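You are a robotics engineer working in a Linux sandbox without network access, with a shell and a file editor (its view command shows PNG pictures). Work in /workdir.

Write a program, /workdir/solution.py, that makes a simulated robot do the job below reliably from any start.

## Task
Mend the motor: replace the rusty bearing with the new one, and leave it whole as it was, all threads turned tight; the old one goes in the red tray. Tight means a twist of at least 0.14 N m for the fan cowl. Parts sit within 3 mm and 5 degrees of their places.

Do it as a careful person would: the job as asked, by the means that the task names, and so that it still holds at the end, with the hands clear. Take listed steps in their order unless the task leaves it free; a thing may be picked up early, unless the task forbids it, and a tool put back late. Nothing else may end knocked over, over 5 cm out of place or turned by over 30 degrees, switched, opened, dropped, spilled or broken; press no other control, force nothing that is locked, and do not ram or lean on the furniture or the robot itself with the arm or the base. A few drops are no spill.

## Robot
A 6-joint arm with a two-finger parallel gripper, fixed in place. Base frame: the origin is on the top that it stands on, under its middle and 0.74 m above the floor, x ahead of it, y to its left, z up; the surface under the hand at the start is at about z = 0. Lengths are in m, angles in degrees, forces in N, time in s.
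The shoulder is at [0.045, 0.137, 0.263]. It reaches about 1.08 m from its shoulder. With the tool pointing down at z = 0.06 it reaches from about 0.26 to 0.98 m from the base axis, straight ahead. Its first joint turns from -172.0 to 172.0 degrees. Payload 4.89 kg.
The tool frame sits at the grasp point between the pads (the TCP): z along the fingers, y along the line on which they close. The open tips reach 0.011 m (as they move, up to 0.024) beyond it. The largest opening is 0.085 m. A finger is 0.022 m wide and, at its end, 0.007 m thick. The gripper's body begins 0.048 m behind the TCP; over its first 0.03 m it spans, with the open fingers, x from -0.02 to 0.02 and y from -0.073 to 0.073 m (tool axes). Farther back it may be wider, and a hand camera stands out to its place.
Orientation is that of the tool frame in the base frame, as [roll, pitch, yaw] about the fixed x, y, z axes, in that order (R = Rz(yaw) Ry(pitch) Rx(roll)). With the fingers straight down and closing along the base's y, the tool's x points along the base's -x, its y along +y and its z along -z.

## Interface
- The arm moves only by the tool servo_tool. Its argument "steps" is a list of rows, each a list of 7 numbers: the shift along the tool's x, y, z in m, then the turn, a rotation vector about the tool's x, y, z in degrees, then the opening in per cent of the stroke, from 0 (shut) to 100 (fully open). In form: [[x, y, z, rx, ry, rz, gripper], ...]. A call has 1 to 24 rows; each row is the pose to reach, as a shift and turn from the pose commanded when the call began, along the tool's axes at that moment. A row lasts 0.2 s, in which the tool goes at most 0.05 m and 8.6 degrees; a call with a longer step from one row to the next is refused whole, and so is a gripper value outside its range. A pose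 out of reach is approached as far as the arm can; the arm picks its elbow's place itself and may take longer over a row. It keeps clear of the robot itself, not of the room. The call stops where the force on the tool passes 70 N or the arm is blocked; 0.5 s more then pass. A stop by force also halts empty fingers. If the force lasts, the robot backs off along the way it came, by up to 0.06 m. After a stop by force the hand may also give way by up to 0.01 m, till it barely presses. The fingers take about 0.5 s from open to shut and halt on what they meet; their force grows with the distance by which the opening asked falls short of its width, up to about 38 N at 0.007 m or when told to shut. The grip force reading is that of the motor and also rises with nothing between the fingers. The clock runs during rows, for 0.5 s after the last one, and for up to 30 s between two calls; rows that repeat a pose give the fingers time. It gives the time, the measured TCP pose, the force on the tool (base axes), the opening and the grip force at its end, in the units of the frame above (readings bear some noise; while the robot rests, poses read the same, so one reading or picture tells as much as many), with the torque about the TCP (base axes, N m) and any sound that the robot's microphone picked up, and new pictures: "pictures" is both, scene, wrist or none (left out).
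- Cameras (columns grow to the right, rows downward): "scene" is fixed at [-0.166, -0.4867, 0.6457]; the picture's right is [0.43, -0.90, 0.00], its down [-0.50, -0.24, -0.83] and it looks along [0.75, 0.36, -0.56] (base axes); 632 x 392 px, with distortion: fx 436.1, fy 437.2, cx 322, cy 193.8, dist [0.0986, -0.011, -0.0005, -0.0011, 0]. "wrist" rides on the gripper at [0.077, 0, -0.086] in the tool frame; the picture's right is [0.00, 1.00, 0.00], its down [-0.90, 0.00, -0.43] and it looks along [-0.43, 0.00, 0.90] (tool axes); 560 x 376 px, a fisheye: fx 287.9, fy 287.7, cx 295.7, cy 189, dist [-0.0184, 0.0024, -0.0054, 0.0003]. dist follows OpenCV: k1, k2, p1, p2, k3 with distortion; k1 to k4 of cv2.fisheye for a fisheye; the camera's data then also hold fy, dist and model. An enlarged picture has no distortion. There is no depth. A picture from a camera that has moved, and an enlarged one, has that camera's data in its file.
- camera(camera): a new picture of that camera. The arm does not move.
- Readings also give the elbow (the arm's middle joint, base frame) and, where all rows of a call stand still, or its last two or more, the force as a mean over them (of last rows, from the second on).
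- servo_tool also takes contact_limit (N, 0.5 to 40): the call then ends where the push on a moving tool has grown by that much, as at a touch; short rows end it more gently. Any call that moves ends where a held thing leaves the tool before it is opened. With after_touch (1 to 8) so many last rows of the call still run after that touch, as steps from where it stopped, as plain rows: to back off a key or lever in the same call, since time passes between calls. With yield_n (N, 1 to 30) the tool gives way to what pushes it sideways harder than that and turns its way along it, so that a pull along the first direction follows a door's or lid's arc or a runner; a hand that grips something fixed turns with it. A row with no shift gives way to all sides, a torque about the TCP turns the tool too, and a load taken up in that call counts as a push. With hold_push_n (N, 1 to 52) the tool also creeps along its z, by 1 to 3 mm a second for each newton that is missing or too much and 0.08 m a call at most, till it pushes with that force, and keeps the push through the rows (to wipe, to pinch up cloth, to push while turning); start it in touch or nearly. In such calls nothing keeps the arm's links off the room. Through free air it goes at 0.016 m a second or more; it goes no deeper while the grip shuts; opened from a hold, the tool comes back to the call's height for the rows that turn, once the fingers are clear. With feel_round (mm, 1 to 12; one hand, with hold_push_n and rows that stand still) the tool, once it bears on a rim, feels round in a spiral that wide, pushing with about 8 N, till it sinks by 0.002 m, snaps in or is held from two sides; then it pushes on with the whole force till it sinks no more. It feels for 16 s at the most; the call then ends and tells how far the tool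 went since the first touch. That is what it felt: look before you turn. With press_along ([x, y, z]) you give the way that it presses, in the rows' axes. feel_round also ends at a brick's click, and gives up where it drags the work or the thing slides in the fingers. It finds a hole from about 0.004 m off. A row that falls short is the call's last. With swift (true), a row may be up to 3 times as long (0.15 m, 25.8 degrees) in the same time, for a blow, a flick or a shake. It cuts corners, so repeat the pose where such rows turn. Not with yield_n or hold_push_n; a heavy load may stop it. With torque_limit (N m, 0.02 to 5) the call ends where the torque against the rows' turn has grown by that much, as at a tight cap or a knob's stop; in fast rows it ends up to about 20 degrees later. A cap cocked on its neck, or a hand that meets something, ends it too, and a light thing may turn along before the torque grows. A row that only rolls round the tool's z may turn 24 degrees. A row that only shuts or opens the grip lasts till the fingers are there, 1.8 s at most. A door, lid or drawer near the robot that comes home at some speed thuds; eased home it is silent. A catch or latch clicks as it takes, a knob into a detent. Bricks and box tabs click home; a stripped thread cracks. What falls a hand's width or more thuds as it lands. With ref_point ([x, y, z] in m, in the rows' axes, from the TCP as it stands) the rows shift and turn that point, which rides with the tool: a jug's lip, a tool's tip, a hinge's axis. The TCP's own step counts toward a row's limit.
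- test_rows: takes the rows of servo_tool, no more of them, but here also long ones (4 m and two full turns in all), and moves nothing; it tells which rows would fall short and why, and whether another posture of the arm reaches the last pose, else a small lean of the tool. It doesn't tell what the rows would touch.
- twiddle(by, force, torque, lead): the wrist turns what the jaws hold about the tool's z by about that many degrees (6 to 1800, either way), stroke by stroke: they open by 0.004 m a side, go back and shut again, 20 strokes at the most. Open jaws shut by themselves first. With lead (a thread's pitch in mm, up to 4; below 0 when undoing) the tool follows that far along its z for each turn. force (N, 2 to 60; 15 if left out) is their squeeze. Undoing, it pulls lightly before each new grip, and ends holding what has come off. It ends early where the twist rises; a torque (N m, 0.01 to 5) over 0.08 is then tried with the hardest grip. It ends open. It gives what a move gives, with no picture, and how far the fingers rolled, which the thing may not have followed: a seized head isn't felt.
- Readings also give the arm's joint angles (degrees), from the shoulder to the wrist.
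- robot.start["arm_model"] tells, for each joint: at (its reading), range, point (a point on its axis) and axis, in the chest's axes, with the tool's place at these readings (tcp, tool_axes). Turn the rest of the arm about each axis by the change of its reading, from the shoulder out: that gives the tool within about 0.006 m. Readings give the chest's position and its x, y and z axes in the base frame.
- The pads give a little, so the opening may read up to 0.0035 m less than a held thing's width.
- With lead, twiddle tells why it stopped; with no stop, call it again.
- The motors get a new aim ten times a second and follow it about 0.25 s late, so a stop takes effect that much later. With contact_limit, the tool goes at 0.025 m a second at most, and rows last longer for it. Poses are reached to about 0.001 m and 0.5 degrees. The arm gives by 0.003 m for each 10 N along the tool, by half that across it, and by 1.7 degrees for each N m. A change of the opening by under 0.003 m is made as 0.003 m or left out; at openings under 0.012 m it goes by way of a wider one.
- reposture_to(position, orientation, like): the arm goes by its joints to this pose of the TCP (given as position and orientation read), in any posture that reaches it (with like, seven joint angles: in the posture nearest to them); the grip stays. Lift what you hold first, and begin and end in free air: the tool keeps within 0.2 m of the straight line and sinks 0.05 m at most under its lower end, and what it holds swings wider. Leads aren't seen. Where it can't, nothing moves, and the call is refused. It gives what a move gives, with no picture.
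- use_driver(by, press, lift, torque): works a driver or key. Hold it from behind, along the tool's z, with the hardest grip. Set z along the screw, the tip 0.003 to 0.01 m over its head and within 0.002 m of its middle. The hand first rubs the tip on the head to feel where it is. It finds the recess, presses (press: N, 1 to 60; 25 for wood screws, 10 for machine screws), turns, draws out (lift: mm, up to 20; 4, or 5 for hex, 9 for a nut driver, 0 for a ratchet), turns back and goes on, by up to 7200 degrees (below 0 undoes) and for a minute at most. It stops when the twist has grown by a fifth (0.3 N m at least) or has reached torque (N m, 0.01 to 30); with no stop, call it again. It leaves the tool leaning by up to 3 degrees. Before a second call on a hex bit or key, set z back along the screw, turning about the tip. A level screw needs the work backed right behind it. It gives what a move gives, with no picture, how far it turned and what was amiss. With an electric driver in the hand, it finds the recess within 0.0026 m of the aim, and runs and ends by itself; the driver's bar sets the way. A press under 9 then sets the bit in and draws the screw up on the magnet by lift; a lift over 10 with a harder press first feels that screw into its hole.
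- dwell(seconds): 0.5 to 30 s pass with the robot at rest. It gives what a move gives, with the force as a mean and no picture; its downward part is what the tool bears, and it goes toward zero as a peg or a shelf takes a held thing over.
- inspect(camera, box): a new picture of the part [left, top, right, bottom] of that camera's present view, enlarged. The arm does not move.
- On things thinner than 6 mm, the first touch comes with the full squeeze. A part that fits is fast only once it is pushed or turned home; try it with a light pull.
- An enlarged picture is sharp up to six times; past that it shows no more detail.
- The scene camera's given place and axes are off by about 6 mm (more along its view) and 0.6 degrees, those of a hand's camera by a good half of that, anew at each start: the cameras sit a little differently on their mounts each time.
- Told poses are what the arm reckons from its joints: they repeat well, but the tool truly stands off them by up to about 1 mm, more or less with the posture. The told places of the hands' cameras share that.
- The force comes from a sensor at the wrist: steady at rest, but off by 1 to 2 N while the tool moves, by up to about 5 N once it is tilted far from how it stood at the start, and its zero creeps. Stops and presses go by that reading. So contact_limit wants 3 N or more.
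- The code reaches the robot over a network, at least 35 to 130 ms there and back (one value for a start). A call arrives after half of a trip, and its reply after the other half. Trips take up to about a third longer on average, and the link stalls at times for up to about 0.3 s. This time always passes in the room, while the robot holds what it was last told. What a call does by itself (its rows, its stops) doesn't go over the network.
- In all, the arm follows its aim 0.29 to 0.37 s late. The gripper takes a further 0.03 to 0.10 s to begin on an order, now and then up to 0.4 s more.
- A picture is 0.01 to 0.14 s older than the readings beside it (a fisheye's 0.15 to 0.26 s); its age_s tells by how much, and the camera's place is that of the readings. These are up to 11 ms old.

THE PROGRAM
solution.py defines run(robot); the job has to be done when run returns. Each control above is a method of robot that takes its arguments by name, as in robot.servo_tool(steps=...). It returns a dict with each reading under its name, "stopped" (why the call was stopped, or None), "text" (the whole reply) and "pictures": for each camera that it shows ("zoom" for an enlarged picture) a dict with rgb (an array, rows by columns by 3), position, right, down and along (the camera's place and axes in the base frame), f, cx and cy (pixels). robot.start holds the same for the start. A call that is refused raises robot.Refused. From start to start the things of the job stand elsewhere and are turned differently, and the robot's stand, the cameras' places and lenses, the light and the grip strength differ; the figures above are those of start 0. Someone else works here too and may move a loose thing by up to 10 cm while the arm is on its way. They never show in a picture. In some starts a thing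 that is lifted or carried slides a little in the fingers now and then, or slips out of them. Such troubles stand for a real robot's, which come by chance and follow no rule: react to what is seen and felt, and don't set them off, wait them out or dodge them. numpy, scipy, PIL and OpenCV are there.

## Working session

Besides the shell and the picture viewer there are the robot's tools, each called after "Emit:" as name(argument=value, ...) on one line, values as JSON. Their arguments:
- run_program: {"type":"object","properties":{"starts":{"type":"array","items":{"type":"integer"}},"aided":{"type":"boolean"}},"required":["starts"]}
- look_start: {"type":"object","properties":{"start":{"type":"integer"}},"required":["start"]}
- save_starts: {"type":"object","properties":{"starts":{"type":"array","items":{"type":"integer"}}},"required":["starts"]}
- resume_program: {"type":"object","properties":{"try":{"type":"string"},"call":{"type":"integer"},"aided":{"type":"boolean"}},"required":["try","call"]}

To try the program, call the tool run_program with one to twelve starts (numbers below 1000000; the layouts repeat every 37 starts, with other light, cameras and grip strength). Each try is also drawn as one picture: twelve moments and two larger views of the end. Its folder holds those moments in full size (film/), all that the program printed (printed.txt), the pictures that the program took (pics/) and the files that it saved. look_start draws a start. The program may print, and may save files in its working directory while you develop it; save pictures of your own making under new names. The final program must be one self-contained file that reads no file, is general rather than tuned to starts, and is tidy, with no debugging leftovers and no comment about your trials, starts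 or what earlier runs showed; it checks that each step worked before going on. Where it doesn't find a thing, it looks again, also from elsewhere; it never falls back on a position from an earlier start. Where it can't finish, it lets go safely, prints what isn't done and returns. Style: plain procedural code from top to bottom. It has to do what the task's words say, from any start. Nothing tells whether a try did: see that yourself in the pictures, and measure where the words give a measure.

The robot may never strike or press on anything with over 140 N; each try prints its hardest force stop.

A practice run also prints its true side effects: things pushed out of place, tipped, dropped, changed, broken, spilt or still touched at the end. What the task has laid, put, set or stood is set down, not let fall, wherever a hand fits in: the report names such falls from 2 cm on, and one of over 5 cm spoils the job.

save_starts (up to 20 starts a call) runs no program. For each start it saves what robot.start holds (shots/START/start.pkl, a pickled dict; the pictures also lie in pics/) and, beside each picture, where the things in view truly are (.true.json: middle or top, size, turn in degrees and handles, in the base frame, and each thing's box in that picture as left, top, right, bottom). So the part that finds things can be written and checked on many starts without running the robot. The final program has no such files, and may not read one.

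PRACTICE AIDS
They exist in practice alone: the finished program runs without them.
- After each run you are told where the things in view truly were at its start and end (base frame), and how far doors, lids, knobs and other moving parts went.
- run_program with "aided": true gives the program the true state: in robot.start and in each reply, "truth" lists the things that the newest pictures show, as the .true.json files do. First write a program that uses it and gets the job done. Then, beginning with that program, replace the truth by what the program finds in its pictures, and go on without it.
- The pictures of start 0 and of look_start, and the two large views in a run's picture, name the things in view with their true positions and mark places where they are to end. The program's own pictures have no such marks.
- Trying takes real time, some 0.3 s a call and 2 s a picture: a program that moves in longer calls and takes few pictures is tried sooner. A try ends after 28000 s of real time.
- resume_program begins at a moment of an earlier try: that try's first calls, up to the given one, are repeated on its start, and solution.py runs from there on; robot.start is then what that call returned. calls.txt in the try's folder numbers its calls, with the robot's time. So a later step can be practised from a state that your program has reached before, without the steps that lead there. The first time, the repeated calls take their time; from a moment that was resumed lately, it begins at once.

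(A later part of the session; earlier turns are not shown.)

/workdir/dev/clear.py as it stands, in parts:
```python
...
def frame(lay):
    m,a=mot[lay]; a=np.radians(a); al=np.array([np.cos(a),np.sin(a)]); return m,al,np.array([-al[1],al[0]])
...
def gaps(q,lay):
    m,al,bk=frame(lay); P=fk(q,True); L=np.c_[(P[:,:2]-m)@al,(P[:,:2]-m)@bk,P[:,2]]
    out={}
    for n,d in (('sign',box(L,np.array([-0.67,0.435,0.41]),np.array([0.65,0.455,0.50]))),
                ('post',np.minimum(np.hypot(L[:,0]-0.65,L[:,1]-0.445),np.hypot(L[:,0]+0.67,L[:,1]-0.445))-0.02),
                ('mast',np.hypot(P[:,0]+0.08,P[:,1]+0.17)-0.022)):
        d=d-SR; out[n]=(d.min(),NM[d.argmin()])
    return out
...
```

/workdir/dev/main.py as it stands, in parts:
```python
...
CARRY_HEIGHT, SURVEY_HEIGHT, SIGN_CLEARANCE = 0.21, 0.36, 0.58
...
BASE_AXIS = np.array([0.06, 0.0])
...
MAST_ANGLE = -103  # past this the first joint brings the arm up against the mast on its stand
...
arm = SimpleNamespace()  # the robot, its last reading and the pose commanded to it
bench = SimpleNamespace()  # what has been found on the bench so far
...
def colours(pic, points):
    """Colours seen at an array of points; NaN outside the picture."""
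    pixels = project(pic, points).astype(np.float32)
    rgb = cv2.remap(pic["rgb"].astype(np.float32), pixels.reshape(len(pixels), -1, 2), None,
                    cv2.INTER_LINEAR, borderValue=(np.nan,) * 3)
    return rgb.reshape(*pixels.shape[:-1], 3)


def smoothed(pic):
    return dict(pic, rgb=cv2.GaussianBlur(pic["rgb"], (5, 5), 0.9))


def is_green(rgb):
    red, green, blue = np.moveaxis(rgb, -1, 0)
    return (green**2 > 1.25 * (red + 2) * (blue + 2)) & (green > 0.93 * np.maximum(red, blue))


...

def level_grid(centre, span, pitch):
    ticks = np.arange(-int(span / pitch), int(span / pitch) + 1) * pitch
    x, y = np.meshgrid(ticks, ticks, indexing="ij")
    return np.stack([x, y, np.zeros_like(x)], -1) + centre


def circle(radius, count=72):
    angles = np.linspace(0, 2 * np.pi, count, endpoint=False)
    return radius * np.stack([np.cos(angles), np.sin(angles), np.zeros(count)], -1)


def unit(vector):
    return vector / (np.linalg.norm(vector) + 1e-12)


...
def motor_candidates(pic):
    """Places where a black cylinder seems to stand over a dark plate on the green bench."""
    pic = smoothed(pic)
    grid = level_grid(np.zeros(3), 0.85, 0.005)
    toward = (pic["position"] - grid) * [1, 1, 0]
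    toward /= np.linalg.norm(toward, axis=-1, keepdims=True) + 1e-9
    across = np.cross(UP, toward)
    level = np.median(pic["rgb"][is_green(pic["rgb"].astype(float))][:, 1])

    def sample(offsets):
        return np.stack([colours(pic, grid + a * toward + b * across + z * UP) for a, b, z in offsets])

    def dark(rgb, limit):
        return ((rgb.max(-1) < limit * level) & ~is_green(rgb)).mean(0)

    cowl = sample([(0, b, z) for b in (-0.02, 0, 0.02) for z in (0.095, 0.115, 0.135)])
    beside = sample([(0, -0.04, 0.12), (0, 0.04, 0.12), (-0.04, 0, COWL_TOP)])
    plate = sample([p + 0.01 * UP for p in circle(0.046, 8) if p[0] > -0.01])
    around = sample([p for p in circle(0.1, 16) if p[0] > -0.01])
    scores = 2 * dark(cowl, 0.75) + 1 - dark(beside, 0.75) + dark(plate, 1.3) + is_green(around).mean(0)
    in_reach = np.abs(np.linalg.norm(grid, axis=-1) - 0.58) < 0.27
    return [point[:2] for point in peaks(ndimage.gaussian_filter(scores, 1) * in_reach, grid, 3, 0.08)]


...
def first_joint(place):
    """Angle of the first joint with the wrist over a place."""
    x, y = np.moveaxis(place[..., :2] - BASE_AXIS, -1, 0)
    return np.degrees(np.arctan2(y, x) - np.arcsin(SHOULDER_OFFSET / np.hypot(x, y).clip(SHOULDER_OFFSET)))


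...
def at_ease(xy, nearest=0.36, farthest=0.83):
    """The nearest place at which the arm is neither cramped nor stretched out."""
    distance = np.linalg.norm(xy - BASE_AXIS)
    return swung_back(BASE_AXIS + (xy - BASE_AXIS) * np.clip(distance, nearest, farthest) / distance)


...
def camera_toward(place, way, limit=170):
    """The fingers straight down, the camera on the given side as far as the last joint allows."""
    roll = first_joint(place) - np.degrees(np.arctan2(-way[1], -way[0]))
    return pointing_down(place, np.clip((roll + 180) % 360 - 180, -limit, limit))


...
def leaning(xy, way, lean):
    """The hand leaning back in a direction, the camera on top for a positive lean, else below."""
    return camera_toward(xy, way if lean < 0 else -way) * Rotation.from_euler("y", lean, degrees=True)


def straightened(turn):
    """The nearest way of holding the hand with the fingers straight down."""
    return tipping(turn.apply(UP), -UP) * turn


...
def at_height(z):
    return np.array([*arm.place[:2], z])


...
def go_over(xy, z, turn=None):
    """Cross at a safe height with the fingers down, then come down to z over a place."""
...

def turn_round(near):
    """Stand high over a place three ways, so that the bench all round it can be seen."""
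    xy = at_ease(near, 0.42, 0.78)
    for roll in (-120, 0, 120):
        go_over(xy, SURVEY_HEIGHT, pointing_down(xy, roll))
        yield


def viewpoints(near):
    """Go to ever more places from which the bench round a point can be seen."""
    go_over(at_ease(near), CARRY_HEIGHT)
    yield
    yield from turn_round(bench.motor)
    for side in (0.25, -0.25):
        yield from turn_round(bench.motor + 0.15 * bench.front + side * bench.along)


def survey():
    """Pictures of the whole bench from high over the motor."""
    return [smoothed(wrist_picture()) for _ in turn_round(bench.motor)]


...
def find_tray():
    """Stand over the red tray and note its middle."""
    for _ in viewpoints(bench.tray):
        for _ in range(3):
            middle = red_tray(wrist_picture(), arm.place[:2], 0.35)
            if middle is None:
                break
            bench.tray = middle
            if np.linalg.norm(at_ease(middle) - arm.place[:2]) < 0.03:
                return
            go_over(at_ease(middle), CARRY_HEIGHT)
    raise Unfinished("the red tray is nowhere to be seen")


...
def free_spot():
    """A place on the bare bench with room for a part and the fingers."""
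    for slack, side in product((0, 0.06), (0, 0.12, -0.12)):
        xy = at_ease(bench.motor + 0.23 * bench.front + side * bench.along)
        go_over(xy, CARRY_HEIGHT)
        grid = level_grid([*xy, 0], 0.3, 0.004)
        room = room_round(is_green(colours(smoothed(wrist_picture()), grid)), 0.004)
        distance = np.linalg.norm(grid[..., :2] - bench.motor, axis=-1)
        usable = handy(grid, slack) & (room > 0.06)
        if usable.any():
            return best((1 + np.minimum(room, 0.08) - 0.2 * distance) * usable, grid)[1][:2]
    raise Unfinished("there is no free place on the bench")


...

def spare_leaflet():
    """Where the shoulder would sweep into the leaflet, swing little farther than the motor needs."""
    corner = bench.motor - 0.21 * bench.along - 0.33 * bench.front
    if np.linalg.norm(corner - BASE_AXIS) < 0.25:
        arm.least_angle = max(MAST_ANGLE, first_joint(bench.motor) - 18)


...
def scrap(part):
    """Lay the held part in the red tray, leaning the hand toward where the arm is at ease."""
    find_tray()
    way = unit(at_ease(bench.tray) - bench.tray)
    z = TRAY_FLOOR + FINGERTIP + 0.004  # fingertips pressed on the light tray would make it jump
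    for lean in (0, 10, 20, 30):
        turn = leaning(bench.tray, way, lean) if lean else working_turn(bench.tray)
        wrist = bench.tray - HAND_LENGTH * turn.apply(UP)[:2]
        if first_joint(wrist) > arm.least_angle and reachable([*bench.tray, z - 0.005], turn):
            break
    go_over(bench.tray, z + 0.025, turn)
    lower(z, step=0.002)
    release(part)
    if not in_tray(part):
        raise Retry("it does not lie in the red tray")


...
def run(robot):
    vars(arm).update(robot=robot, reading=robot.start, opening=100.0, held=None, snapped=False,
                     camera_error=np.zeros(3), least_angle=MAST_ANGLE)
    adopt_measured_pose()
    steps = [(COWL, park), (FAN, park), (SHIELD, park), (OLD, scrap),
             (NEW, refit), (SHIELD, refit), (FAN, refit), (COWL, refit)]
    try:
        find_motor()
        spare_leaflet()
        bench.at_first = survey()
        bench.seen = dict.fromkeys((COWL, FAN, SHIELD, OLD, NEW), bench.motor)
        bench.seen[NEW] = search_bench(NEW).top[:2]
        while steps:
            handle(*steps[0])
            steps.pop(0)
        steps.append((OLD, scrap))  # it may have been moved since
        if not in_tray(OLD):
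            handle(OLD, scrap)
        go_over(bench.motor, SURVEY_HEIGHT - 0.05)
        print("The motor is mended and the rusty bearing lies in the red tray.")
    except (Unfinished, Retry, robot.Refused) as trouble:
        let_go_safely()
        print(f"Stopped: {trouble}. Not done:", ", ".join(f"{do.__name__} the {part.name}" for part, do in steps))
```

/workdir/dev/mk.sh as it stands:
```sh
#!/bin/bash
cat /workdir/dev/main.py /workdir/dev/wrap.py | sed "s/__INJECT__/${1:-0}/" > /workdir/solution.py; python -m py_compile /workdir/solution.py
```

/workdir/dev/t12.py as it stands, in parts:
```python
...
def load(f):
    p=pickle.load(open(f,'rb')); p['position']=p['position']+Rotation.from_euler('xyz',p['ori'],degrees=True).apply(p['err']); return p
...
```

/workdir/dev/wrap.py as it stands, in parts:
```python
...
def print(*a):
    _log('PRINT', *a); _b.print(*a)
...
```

Emit:
run_program(starts=[59,114], aided=true)

```text
start 59: the program ran to its end; ended at 45 s after 56 calls; force stops 0; side effects: none; picture: runs/063_start59/film.png
truly, at the start (base frame, m): new bearing middle [0.748, -0.168, 0.009], turned -36.0 degrees; motor fan middle [0.5, -0.165, 0.129], turned 0.0 degrees; fan cowl middle [0.5, -0.165, 0.116], turned 0.0 degrees; red tray top [0.26, -0.19, 0.004], turned 0.0 degrees; leaflet middle [0.413, 0.059, 0.133], turned -2.0 degrees; white spares tray middle [0.748, -0.168, 0.007], turned -36.0 degrees
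truly, at the end (base frame, m): new bearing middle [0.748, -0.168, 0.009], turned -36.0 degrees; motor fan middle [0.5, -0.165, 0.129], turned 0.0 degrees; fan cowl middle [0.5, -0.165, 0.116], turned 0.0 degrees; red tray top [0.26, -0.19, 0.004], turned 0.0 degrees; red tray middle [0.26, -0.19, 0.015], turned 0.0 degrees
[-24.1, 0.2] [0.413 0.059 0.133] -2.0 0.0
[-27.1, 0.2] [0.413 0.059 0.133] -2.0 0.0
[-30.0, 0.2] [0.417 0.057 0.133] -2.0 0.0045
[-33.1, 0.1] [0.423 0.055 0.133] -2.0 0.0108
[-36.1, 0.2] [0.429 0.052 0.133] -2.0 0.0175
[-39.0, 0.2] [0.435 0.05  0.133] -1.0 0.0238
[-42.0, 0.2] [0.44  0.048 0.133] -1.0 0.0292
[-45.1, 0.2] [0.445 0.045 0.133] -1.0 0.0349
[-48.0, 0.2] [0.45  0.043 0.133] -1.0 0.0403
[-51.1, 0.1] [0.455 0.042 0.133] -1.0 0.0453
[-54.1, 0.1] [0.459 0.04  0.133] -1.0 0.0498
[-57.1, 0.2] [nan nan nan] None nan
[-60.1, 0.2] [nan nan nan] None nan
[-63.1, 0.1] [nan nan nan] None nan
[-66.1, 0.2] [nan nan nan] None nan
[-69.1, 0.2] [nan nan nan] None nan
[-72.1, 0.1] [nan nan nan] None nan
[-75.2, 0.1] [nan nan nan] None nan

start 114: the program ran to its end; ended at 50 s after 56 calls; force stops 0; side effects: none; picture: runs/063_start114/film.png
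truly, at the start (base frame, m): new bearing middle [0.564, -0.345, 0.009], turned -28.0 degrees; motor fan middle [0.45, -0.215, 0.129], turned 0.0 degrees; fan cowl middle [0.45, -0.215, 0.116], turned 0.0 degrees; red tray top [0.21, -0.24, 0.004], turned 0.0 degrees; leaflet middle [0.409, 0.007, 0.133], turned 4.0 degrees
truly, at the end (base frame, m): new bearing middle [0.564, -0.345, 0.009], turned -28.0 degrees; motor fan middle [0.45, -0.215, 0.129], turned 0.0 degrees; fan cowl middle [0.45, -0.215, 0.116], turned 0.0 degrees; red tray top [0.21, -0.24, 0.004], turned 0.0 degrees; red tray middle [0.21, -0.24, 0.015], turned 0.0 degrees; white spares tray middle [0.564, -0.345, 0.007], turned -28.0 degrees
[-24.0, 0.2] [0.409 0.007 0.133] 4.0 0.0
[-27.0, 0.2] [0.409 0.007 0.133] 4.0 0.0
[-30.1, 0.1] [0.409 0.007 0.133] 4.0 0.0
[-33.1, 0.1] [0.409 0.007 0.133] 4.0 0.0
[-36.1, 0.1] [0.409 0.007 0.133] 4.0 0.0
[-39.1, 0.1] [0.415 0.006 0.133] 3.0 0.0061
[-42.1, 0.1] [0.423 0.004 0.133] 3.0 0.0143
[-45.1, 0.1] [0.431 0.002 0.133] 4.0 0.0226
[-48.1, 0.2] [0.438 0.    0.133] 4.0 0.0298
[-51.1, 0.2] [ 0.445 -0.002  0.133] 4.0 0.0371
[-54.1, 0.2] [ 0.451 -0.005  0.133] 4.0 0.0437
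[-57.1, 0.2] [ 0.457 -0.007  0.133] 4.0 0.05
[-60.1, 0.1] [ 0.463 -0.009  0.133] 4.0 0.0563
[-63.1, 0.1] [ 0.468 -0.01   0.133] 4.0 0.0614
[-66.2, 0.2] [nan nan nan] None nan
[-69.1, 0.2] [nan nan nan] None nan
[-72.1, 0.2] [nan nan nan] None nan
[-75.1, 0.2] [nan nan nan] None nan
```

```bash
cd /workdir; cp dev/main.py solution.py; cat > dev/t28.py <<'EOF'
import glob,re,pickle,sys,numpy as np,cv2
sys.path.insert(0,'dev'); import main as M
mot=pickle.load(open('dev/mot.pkl','rb'))
def surveys():
    for f in sorted(glob.glob('runs/*/log.txt')):
        d=f[:-8]; k=int(d.split('start')[1]); L=open(f).read().split('\n')
        ns=[int(l.split()[0]) for l in L if re.match(r'\d+ (\S+>)?survey>wrist_picture camera',l)][:3]
        if len(ns)<3 or ns[0]>40 or k%37 not in mot: continue
        pics=[pickle.load(open(f'{d}/{n:03d}.pkl','rb')) for n in ns]
        yield d,k,[M.smoothed(p) for p in pics]
if __name__=='__main__':
    tiles={}
    for d,k,pics in surveys():
        grid=M.level_grid([0.25,-0.05,0],0.4,0.004)
        row=np.hstack([np.nan_to_num(M.colours(p,grid)).astype(np.uint8).transpose(1,0,2)[::-1] for p in pics]).copy()
        for i in range(3): cv2.circle(row,(int(201*i+100-0.19/0.004),int(100-0.05/0.004)),50,(255,255,0),1)
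        cv2.putText(row,f'{k} lay {k%37}',(3,14),0,0.5,(255,255,0)); tiles[k%37]=row
    print(sorted(tiles)); ks=[k for k in (22,3,5,8,13,1,2,14,25,4) if k in tiles]
    rows=[tiles[k] for k in ks]; rows+= [0*rows[0]]*(len(rows)%2)
    cv2.imwrite('dev/o.png',np.vstack([np.hstack(rows[i:i+2]) for i in range(0,len(rows),2)])[...,::-1])
EOF
python dev/t28.py
```

```text
[0, 1, 2, 3, 4, 5, 6, 7, 8, 9, 10, 11, 12, 13, 14, 15, 16, 17, 18, 19, 20, 21, 22, 23, 25]
```

View /workdir/dev/o.png

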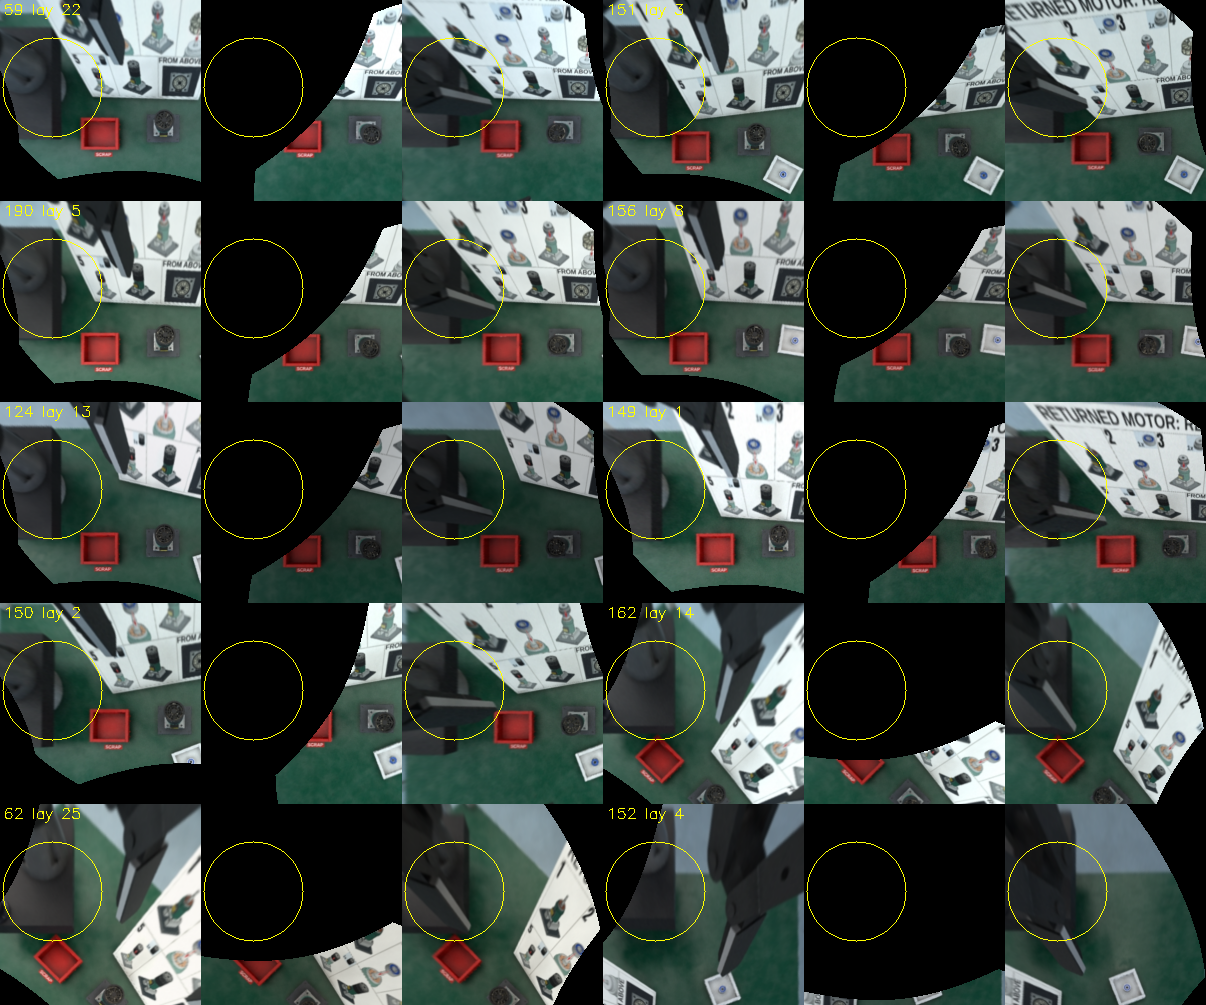

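```bash
cd /workdir; cat > dev/t29.py <<'EOF'
import sys,numpy as np
sys.path.insert(0,'dev'); import main as M, t28
out={}
for d,k,pics in t28.surveys():
    grid=M.level_grid([*M.BASE_AXIS,0],0.2,0.005)
    near=np.linalg.norm(grid[...,:2]-M.BASE_AXIS,axis=-1)<0.2
    r=[]
    for f in (1.3,1.6):
        seen=[M.colours(p,grid).min(-1)>f*np.median(p['rgb'][M.is_green(p['rgb'].astype(float))][:,1]) for p in pics]
        r+=[int((np.any(seen,0)&near).sum()*0.25),int(((np.sum(seen,0)>1)&near).sum()*0.25)]
    seen=[M.colours(p,grid).min(-1)>110 for p in pics]
    r+=[int((np.any(seen,0)&near).sum()*0.25),int(((np.sum(seen,0)>1)&near).sum()*0.25)]
    out.setdefault(k%37,[]).append(r)
for l in sorted(out):
    a=np.array(out[l]); print(l,len(a),'  '.join(f'{lo}-{hi}' for lo,hi in zip(a.min(0),a.max(0))))
EOF
python dev/t29.py
```

```text
0 3 0-14  0-0  0-0  0-0  0-0  0-0
1 4 118-160  0-1  109-127  0-0  125-138  0-0
2 6 57-105  0-6  51-83  0-4  64-103  0-7
3 6 474-500  165-204  454-482  139-174  459-486  156-190
4 5 67-94  47-70  6-55  0-1  34-90  0-47
5 6 208-233  90-114  195-220  79-98  205-233  91-114
6 5 0-4  0-0  0-0  0-0  0-0  0-0
7 4 133-179  24-39  97-103  0-3  87-170  0-3
8 4 131-138  47-58  125-131  43-52  128-136  43-58
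9 3 0-0  0-0  0-0  0-0  0-0  0-0
10 6 57-68  0-0  48-58  0-0  49-61  0-0
11 3 165-201  31-60  0-0  0-0  69-105  0-0
12 2 43-50  0-0  0-0  0-0  0-32  0-0
13 4 2-20  0-0  0-0  0-0  0-41  0-0
14 7 12-36  0-0  0-0  0-0  0-7  0-0
15 2 153-164  0-57  0-3  0-0  41-189  0-64
16 3 173-219  81-107  0-60  0-1  29-46  0-0
17 2 53-63  0-0  49-58  0-0  50-59  0-0
18 2 29-29  0-0  0-0  0-0  38-38  0-0
19 2 0-32  0-0  0-0  0-0  0-0  0-0
20 1 0-0  0-0  0-0  0-0  0-0  0-0
21 1 151-151  26-26  34-34  0-0  95-95  0-0
22 1 257-257  104-104  244-244  81-81  262-262  112-112
23 1 0-0  0-0  0-0  0-0  0-0  0-0
25 1 20-20  0-0  0-0  0-0  0-0  0-0
```

```bash
cd /workdir/dev; cat > t30.py <<'EOF'
import numpy as np, clear as C, main as M
from scipy.spatial.transform import Rotation as R
for lay in (3,22,5,28,2,1):
    if lay not in C.mot: C.mot[lay]=({28:np.array([0.55,-0.115])}[lay],0.0)
    m,al,bk=C.frame(lay); tray=m-0.24*al-0.025*bk
    for extra in (18,12,10,8,6):
        M.arm.least_angle=M.first_joint(m)-extra
        way=M.unit(M.at_ease(tray)-tray)
        for lean in range(0,50,5):
            turn=M.leaning(tray,way,lean); wrist=tray-M.HAND_LENGTH*turn.apply(M.UP)[:2]
            if M.first_joint(wrist)>M.arm.least_angle: break
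        j1=M.first_joint(wrist); q=np.array([j1,0,100,100,90,0.]); 
        q=C.ik(q,np.array([*M.at_ease(tray),0.21]),M.straightened(turn)); s=''
        for z in (0.21,0.032):
            q=C.ik(q,np.array([*tray,z]),turn); P=C.fk(q,True)
            d=np.hypot(np.maximum(np.hypot(*(P[:,:2]-m).T)-0.03,0),np.maximum(P[:,2]-0.14,0))-C.SR
            g=C.gaps(q,lay)
            s+=f" | z {z} q {q.round()} motor {d.min():.3f} {C.NM[d.argmin()]} sign {g['sign'][0]:.3f} mast {g['mast'][0]:.3f}"
        print(lay,extra,'lean',lean,s)
EOF
python t30.py
```

```text
3 18 lean 30  | z 0.21 q [-64. -10. 137. 112. 116. -58.] motor 0.183 hand sign 0.072 mast 0.146 | z 0.032 q [-64.  23. 146. 154. 116. -58.] motor 0.090 w3 sign 0.151 mast 0.143
3 12 lean 40  | z 0.21 q [-56.  -6. 137. 113. 126. -61.] motor 0.169 hand sign 0.072 mast 0.156 | z 0.032 q [-56.  28. 145. 154. 126. -61.] motor 0.053 w3 sign 0.140 mast 0.177
3 10 lean 40  | z 0.21 q [-56.  -7. 139. 115. 127. -64.] motor 0.169 hand sign 0.068 mast 0.157 | z 0.032 q [-56.  29. 146. 158. 127. -64.] motor 0.055 w3 sign 0.140 mast 0.181
3 8 lean 45  | z 0.21 q [-53.  -5. 139. 115. 131. -62.] motor 0.162 hand sign 0.071 mast 0.157 | z 0.032 q [-53.  31. 145. 156. 131. -62.] motor 0.039 w3 sign 0.136 mast 0.198
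3 6 lean 45  | z 0.21 q [-52.  -5. 140. 117. 132. -65.] motor 0.163 hand sign 0.068 mast 0.159 | z 0.032 q [-52.  32. 146. 160. 132. -65.] motor 0.042 w3 sign 0.136 mast 0.202
22 18 lean 25  | z 0.21 q [-55. -11. 136. 108. 109. -48.] motor 0.190 hand sign 0.100 mast 0.157 | z 0.032 q [-55.  21. 146. 150. 109. -48.] motor 0.107 w3 sign 0.176 mast 0.157
22 12 lean 35  | z 0.21 q [-47.  -7. 135. 108. 119. -53.] motor 0.176 hand sign 0.103 mast 0.160 | z 0.032 q [-47.  25. 144. 149. 119. -53.] motor 0.072 w3 sign 0.163 mast 0.191
22 10 lean 35  | z 0.21 q [-46.  -8. 137. 110. 120. -57.] motor 0.177 hand sign 0.099 mast 0.161 | z 0.032 q [-46.  25. 145. 152. 120. -57.] motor 0.074 w3 sign 0.162 mast 0.194
22 8 lean 40  | z 0.21 q [-43.  -6. 136. 109. 125. -56.] motor 0.170 hand sign 0.101 mast 0.154 | z 0.032 q [-43.  27. 144. 150. 125. -56.] motor 0.060 w3 sign 0.158 mast 0.211
22 6 lean 40  | z 0.21 q [-42.  -7. 138. 112. 126. -59.] motor 0.171 hand sign 0.098 mast 0.155 | z 0.032 q [-42.  28. 145. 154. 126. -59.] motor 0.064 w3 sign 0.157 mast 0.215
5 18 lean 25  | z 0.21 q [-57.  -9. 136. 118. 113. -67.] motor 0.190 hand sign 0.064 mast 0.155 | z 0.032 q [-57.  24. 145. 159. 113. -67.] motor 0.106 w3 sign 0.137 mast 0.160
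5 12 lean 30  | z 0.21 q [-53.  -8. 138. 123. 119. -76.] motor 0.185 hand sign 0.059 mast 0.159 | z 0.032 q [-53.  27. 146. 166. 119. -76.] motor 0.097 w3 sign 0.132 mast 0.181
5 10 lean 35  | z 0.21 q [-50.  -7. 139. 124. 124. -75.] motor 0.179 hand sign 0.060 mast 0.160 | z 0.032 q [-50.  29. 146. 166. 124. -75.] motor 0.085 w3 sign 0.128 mast 0.198
5 8 lean 35  | z 0.21 q [-50.  -7. 140. 126. 124. -79.] motor 0.179 knuckle sign 0.058 mast 0.162 | z 0.032 q [-50.  30. 147. 170. 124. -79.] motor 0.088 w3 sign 0.128 mast 0.201
5 6 lean 40  | z 0.21 q [-47.  -5. 140. 127. 129. -77.] motor 0.173 knuckle sign 0.059 mast 0.155 | z 0.032 q [-47.  32. 146. 170. 129. -77.] motor 0.079 w3 sign 0.125 mast 0.220
28 18 lean 20  | z 0.21 q [-46. -11. 135. 107. 102. -36.] motor 0.197 hand sign 0.138 mast 0.164 | z 0.032 q [-46.  19. 145. 148. 102. -36.] motor 0.124 w3 sign 0.203 mast 0.173
28 12 lean 25  | z 0.21 q [-39. -10. 135. 110. 110. -52.] motor 0.190 hand sign 0.135 mast 0.159 | z 0.032 q [-39.  21. 145. 151. 110. -52.] motor 0.107 w3 sign 0.193 mast 0.195
28 10 lean 25  | z 0.21 q [-39. -11. 137. 112. 111. -57.] motor 0.191 hand sign 0.132 mast 0.160 | z 0.032 q [-39.  22. 146. 155. 111. -57.] motor 0.109 w3 sign 0.191 mast 0.198
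28 8 lean 30  | z 0.21 q [-35.  -9. 136. 111. 116. -57.] motor 0.185 hand sign 0.135 mast 0.151 | z 0.032 q [-35.  24. 145. 153. 116. -57.] motor 0.098 w3 sign 0.186 mast 0.214
28 6 lean 30  | z 0.21 q [-34. -10. 137. 114. 117. -62.] motor 0.184 knuckle sign 0.132 mast 0.152 | z 0.032 q [-34.  24. 146. 156. 117. -62.] motor 0.102 w3 sign 0.185 mast 0.217
2 18 lean 20  | z 0.21 q [-46. -11. 135. 107. 102. -36.] motor 0.197 hand sign 0.138 mast 0.164 | z 0.032 q [-46.  19. 145. 148. 102. -36.] motor 0.124 w3 sign 0.203 mast 0.173
2 12 lean 25  | z 0.21 q [-39. -10. 135. 110. 110. -52.] motor 0.190 hand sign 0.135 mast 0.159 | z 0.032 q [-39.  21. 145. 151. 110. -52.] motor 0.107 w3 sign 0.193 mast 0.195
2 10 lean 25  | z 0.21 q [-39. -11. 137. 112. 111. -57.] motor 0.191 hand sign 0.132 mast 0.160 | z 0.032 q [-39.  22. 146. 155. 111. -57.] motor 0.109 w3 sign 0.191 mast 0.198
2 8 lean 30  | z 0.21 q [-35.  -9. 136. 111. 116. -57.] motor 0.185 hand sign 0.135 mast 0.151 | z 0.032 q [-35.  24. 145. 153. 116. -57.] motor 0.098 w3 sign 0.186 mast 0.214
2 6 lean 30  | z 0.21 q [-34. -10. 137. 114. 117. -62.] motor 0.184 knuckle sign 0.132 mast 0.152 | z 0.032 q [-34.  24. 146. 156. 117. -62.] motor 0.102 w3 sign 0.185 mast 0.217
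1 18 lean 15  | z 0.21 q [-56. -10. 138. 129. 105. -94.] motor 0.191 finger sign 0.056 mast 0.157 | z 0.032 q [-56.  24. 147. 172. 105. -94.] motor 0.143 w3 sign 0.135 mast 0.165
1 12 lean 25  | z 0.21 q [-49.  -8. 139. 134. 115. -96.] motor 0.180 knuckle sign 0.055 mast 0.162 | z 0.032 q [-49.  28. 147. 177. 115. -96.] motor 0.128 w3 sign 0.126 mast 0.197
1 10 lean 30  | z 0.21 q [-46.  -6. 140. 136. 120. -94.] motor 0.175 knuckle sign 0.055 mast 0.157 | z 0.032 q [-46.  31. 146. 179. 120. -94.] motor 0.122 w3 sign 0.122 mast 0.216
1 8 lean 35  | z 0.21 q [-43.  -4. 140. 138. 125. -93.] motor 0.170 knuckle sign 0.057 mast 0.151 | z 0.032 q [-43.  33. 146. 181. 125. -93.] motor 0.116 w3 sign 0.119 mast 0.235
1 6 lean 35  | z 0.21 q [-43.  -5. 141. 139. 125. -95.] motor 0.170 knuckle sign 0.056 mast 0.152 | z 0.032 q [-43.  34. 146. 183. 125. -95.] motor 0.119 w3 sign 0.119 mast 0.237
```

```bash
cd /workdir; python - <<'EOF'
s=open('dev/main.py').read()
def rep(a,b):
    global s
    assert s.count(a)==1,(s.count(a),a); s=s.replace(a,b)
rep('''def level_grid(centre, span, pitch):''','''def bench_brightness(pic):
    return np.median(pic["rgb"][is_green(pic["rgb"].astype(float))][:, 1])


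def level_grid(centre, span, pitch):''')
rep('''    level = np.median(pic["rgb"][is_green(pic["rgb"].astype(float))][:, 1])
''','''    level = bench_brightness(pic)
''')
rep('''    """Where the shoulder would sweep into the leaflet, swing little farther than the motor needs."""
    corner = bench.motor - 0.21 * bench.along - 0.33 * bench.front
    if np.linalg.norm(corner - BASE_AXIS) < 0.25:
        arm.least_angle = max(MAST_ANGLE, first_joint(bench.motor) - 18)
''','''    """If the leaflet stands in the shoulder's sweep, swing little farther than the motor needs."""
    grid = level_grid([*BASE_AXIS, 0], 0.2, 0.005)
    in_sweep = np.linalg.norm(grid[..., :2] - BASE_AXIS, axis=-1) < 0.2
    views = sum(colours(pic, grid).min(-1) > 1.6 * bench_brightness(pic) for pic in bench.at_first)
    if (views[in_sweep] >= 2).sum() * 0.005**2 > 0.0025:
        arm.least_angle = max(MAST_ANGLE, first_joint(bench.motor) - 10)
''')
rep('''        spare_leaflet()
        bench.at_first = survey()
''','''        bench.at_first = survey()
        spare_leaflet()
''')
rep('''def turn_round(near):''','''def hover(near):
    """Stand as nearly over a place as is easy, with the bench on both sides of the hand in view."""
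    xy = at_ease(near)
    go_over(xy, CARRY_HEIGHT, camera_toward(xy, bench.front, 150))


def turn_round(near):''')
rep('''    go_over(at_ease(near), CARRY_HEIGHT)
    yield
''','''    hover(near)
    yield
''')
rep('''            go_over(at_ease(middle), CARRY_HEIGHT)
''','''            hover(middle)
''')
rep('''        xy = at_ease(bench.motor + 0.23 * bench.front + side * bench.along)
        go_over(xy, CARRY_HEIGHT)
        grid = level_grid([*xy, 0], 0.3, 0.004)
''','''        hover(bench.motor + 0.23 * bench.front + side * bench.along)
        grid = level_grid(at_height(0), 0.3, 0.004)
''')
rep('''    for lean in (0, 10, 20, 30):''','''    for lean in (0, 10, 20, 30, 40):''')
open('dev/main.py','w').write(s)
EOF
dev/mk.sh; diff dev/main_v7.py dev/main.py
```

```text
110a111,114
> def bench_brightness(pic):
>     return np.median(pic["rgb"][is_green(pic["rgb"].astype(float))][:, 1])
> 
> 
163c167
<     level = np.median(pic["rgb"][is_green(pic["rgb"].astype(float))][:, 1])
---
>     level = bench_brightness(pic)
533a538,543
> def hover(near):
>     """Stand as nearly over a place as is easy, with the bench on both sides of the hand in view."""
>     xy = at_ease(near)
>     go_over(xy, CARRY_HEIGHT, camera_toward(xy, bench.front, 150))
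> 
> 
544c554
<     go_over(at_ease(near), CARRY_HEIGHT)
---
>     hover(near)
597c607
<             go_over(at_ease(middle), CARRY_HEIGHT)
---
>             hover(middle)
618,620c628,629
<         xy = at_ease(bench.motor + 0.23 * bench.front + side * bench.along)
<         go_over(xy, CARRY_HEIGHT)
<         grid = level_grid([*xy, 0], 0.3, 0.004)
---
>         hover(bench.motor + 0.23 * bench.front + side * bench.along)
>         grid = level_grid(at_height(0), 0.3, 0.004)
731,734c740,745
<     """Where the shoulder would sweep into the leaflet, swing little farther than the motor needs."""
<     corner = bench.motor - 0.21 * bench.along - 0.33 * bench.front
<     if np.linalg.norm(corner - BASE_AXIS) < 0.25:
<         arm.least_angle = max(MAST_ANGLE, first_joint(bench.motor) - 18)
---
>     """If the leaflet stands in the shoulder's sweep, swing little farther than the motor needs."""
>     grid = level_grid([*BASE_AXIS, 0], 0.2, 0.005)
>     in_sweep = np.linalg.norm(grid[..., :2] - BASE_AXIS, axis=-1) < 0.2
>     views = sum(colours(pic, grid).min(-1) > 1.6 * bench_brightness(pic) for pic in bench.at_first)
>     if (views[in_sweep] >= 2).sum() * 0.005**2 > 0.0025:
>         arm.least_angle = max(MAST_ANGLE, first_joint(bench.motor) - 10)
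882c893
<     for lean in (0, 10, 20, 30):
---
>     for lean in (0, 10, 20, 30, 40):
1019d1029
<         spare_leaflet()
1020a1031
>         spare_leaflet()
```

Emit:
run_program(starts=[59,114,28,190,156,151], aided=true)

```text
start 59: the program ran to its end; ended at 668 s after 281 calls; force stops 0; side effects: none; picture: runs/064_start59/film.png
truly, at the start (base frame, m): new bearing middle [0.748, -0.168, 0.009], turned -36.0 degrees; motor fan middle [0.5, -0.165, 0.129], turned 0.0 degrees; fan cowl middle [0.5, -0.165, 0.116], turned 0.0 degrees; red tray top [0.26, -0.19, 0.004], turned 0.0 degrees; leaflet middle [0.413, 0.059, 0.133], turned -2.0 degrees; white spares tray middle [0.748, -0.168, 0.007], turned -36.0 degrees
truly, at the end (base frame, m): motor fan middle [0.5, -0.165, 0.129], turned 0.0 degrees; fan cowl middle [0.5, -0.165, 0.116], turned 2.0 degrees; rusty bearing middle [0.245, -0.191, 0.009], turned -79.0 degrees; red tray top [0.26, -0.19, 0.004], turned 0.0 degrees; leaflet middle [0.456, 0.048, 0.133], turned -2.0 degrees; red tray middle [0.26, -0.19, 0.015], turned 0.0 degrees; white spares tray middle [0.748, -0.168, 0.007], turned -36.0 degrees
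The motor is mended and the rusty bearing lies in the red tray.

start 114: the program ran to its end; ended at 349 s after 139 calls; force stops 0; side effects: none; picture: runs/064_start114/film.png
truly, at the start (base frame, m): new bearing middle [0.564, -0.345, 0.009], turned -28.0 degrees; motor fan middle [0.45, -0.215, 0.129], turned 0.0 degrees; fan cowl middle [0.45, -0.215, 0.116], turned 0.0 degrees; red tray top [0.21, -0.24, 0.004], turned 0.0 degrees; leaflet middle [0.409, 0.007, 0.133], turned 4.0 degrees
truly, at the end (base frame, m): new bearing middle [0.564, -0.345, 0.009], turned -28.0 degrees; rear end shield middle [0.681, -0.443, 0.012], turned -31.0 degrees; motor fan middle [0.725, -0.347, 0.007], turned 0.0 degrees; fan cowl middle [0.541, -0.479, 0.028], turned -3.0 degrees; rusty bearing middle [0.823, -0.294, 0.005], turned 0.0 degrees; red tray top [0.21, -0.24, 0.004], turned 0.0 degrees; white spares tray middle [0.564, -0.345, 0.007], turned -28.0 degrees
Stopped: the arm has run into something. Not done: scrap the rusty bearing, refit the new bearing, refit the end shield, refit the fan, refit the fan cowl

start 28: the program ran to its end; ended at 661 s after 286 calls; force stops 0; side effects: none; picture: runs/064_start28/film.png
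truly, at the start (base frame, m): new bearing middle [0.771, -0.209, 0.009], turned 30.0 degrees; motor fan middle [0.55, -0.115, 0.129], turned 0.0 degrees; fan cowl middle [0.55, -0.115, 0.116], turned 0.0 degrees; red tray top [0.31, -0.14, 0.004], turned 0.0 degrees; leaflet middle [0.418, 0.083, 0.133], turned -7.0 degrees; white spares tray middle [0.771, -0.209, 0.007], turned 30.0 degrees
truly, at the end (base frame, m): motor fan middle [0.55, -0.115, 0.129], turned 1.0 degrees; fan cowl middle [0.55, -0.115, 0.116], turned 3.0 degrees; rusty bearing middle [0.299, -0.146, 0.009], turned -77.0 degrees; red tray top [0.31, -0.14, 0.004], turned 0.0 degrees; leaflet middle [0.418, 0.083, 0.133], turned -7.0 degrees; red tray middle [0.31, -0.14, 0.015], turned 0.0 degrees; white spares tray middle [0.77, -0.209, 0.007], turned 30.0 degrees
The motor is mended and the rusty bearing lies in the red tray.

start 190: the program ran to its end; ended at 742 s after 303 calls; force stops 0; side effects: none; picture: runs/064_start190/film.png
truly, at the start (base frame, m): new bearing middle [0.725, -0.275, 0.009], turned 36.0 degrees; motor fan middle [0.5, -0.215, 0.129], turned 0.0 degrees; fan cowl middle [0.5, -0.215, 0.116], turned 0.0 degrees; red tray top [0.26, -0.24, 0.004], turned 0.0 degrees
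truly, at the end (base frame, m): motor fan middle [0.5, -0.215, 0.129], turned 0.0 degrees; fan cowl middle [0.5, -0.215, 0.116], turned 0.0 degrees; rusty bearing middle [0.243, -0.251, 0.009], turned -69.0 degrees; red tray top [0.26, -0.24, 0.004], turned 0.0 degrees; leaflet middle [0.462, 0.036, 0.133], turned -4.0 degrees; red tray middle [0.26, -0.24, 0.015], turned 0.0 degrees; white spares tray middle [0.725, -0.275, 0.007], turned 36.0 degrees
The motor is mended and the rusty bearing lies in the red tray.

start 156: the program ran to its end; ended at 317 s after 129 calls; force stops 0; side effects: none; picture: runs/064_start156/film.png
truly, at the start (base frame, m): new bearing middle [0.616, -0.207, 0.009], turned -9.0 degrees; motor fan middle [0.45, -0.215, 0.129], turned 0.0 degrees; fan cowl middle [0.45, -0.215, 0.116], turned 0.0 degrees; red tray top [0.21, -0.24, 0.004], turned 0.0 degrees; leaflet middle [0.465, 0.039, 0.133], turned -3.0 degrees; white spares tray middle [0.616, -0.207, 0.007], turned -9.0 degrees; red tray middle [0.21, -0.24, 0.015], turned 0.0 degrees
truly, at the end (base frame, m): new bearing middle [0.616, -0.207, 0.009], turned -9.0 degrees; rear end shield middle [0.621, -0.477, 0.012], turned -9.0 degrees; motor fan middle [0.526, -0.429, 0.007], turned -2.0 degrees; fan cowl middle [0.625, -0.373, 0.028], turned 0.0 degrees; rusty bearing middle [0.725, -0.437, 0.005], turned -3.0 degrees; red tray top [0.21, -0.24, 0.004], turned 0.0 degrees; white spares tray middle [0.616, -0.207, 0.007], turned -9.0 degrees
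Stopped: the arm has run into something. Not done: scrap the rusty bearing, refit the new bearing, refit the end shield, refit the fan, refit the fan cowl

start 151: the program ran to its end; ended at 339 s after 132 calls; force stops 0; side effects: none; picture: runs/064_start151/film.png
truly, at the start (base frame, m): new bearing middle [0.564, -0.345, 0.009], turned -28.0 degrees; motor fan middle [0.45, -0.215, 0.129], turned 0.0 degrees; fan cowl middle [0.45, -0.215, 0.116], turned 0.0 degrees; red tray top [0.21, -0.24, 0.004], turned 0.0 degrees; leaflet middle [0.409, 0.007, 0.133], turned 4.0 degrees
truly, at the end (base frame, m): new bearing middle [0.564, -0.345, 0.009], turned -28.0 degrees; rear end shield middle [0.693, -0.409, 0.012], turned -24.0 degrees; motor fan middle [0.545, -0.485, 0.007], turned -3.0 degrees; fan cowl middle [0.726, -0.306, 0.028], turned 0.0 degrees; rusty bearing middle [0.645, -0.489, 0.005], turned -38.0 degrees; red tray top [0.21, -0.24, 0.004], turned 0.0 degrees; white spares tray middle [0.564, -0.345, 0.007], turned -28.0 degrees
Stopped: the arm has run into something. Not done: scrap the rusty bearing, refit the new bearing, refit the end shield, refit the fan, refit the fan cowl
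```

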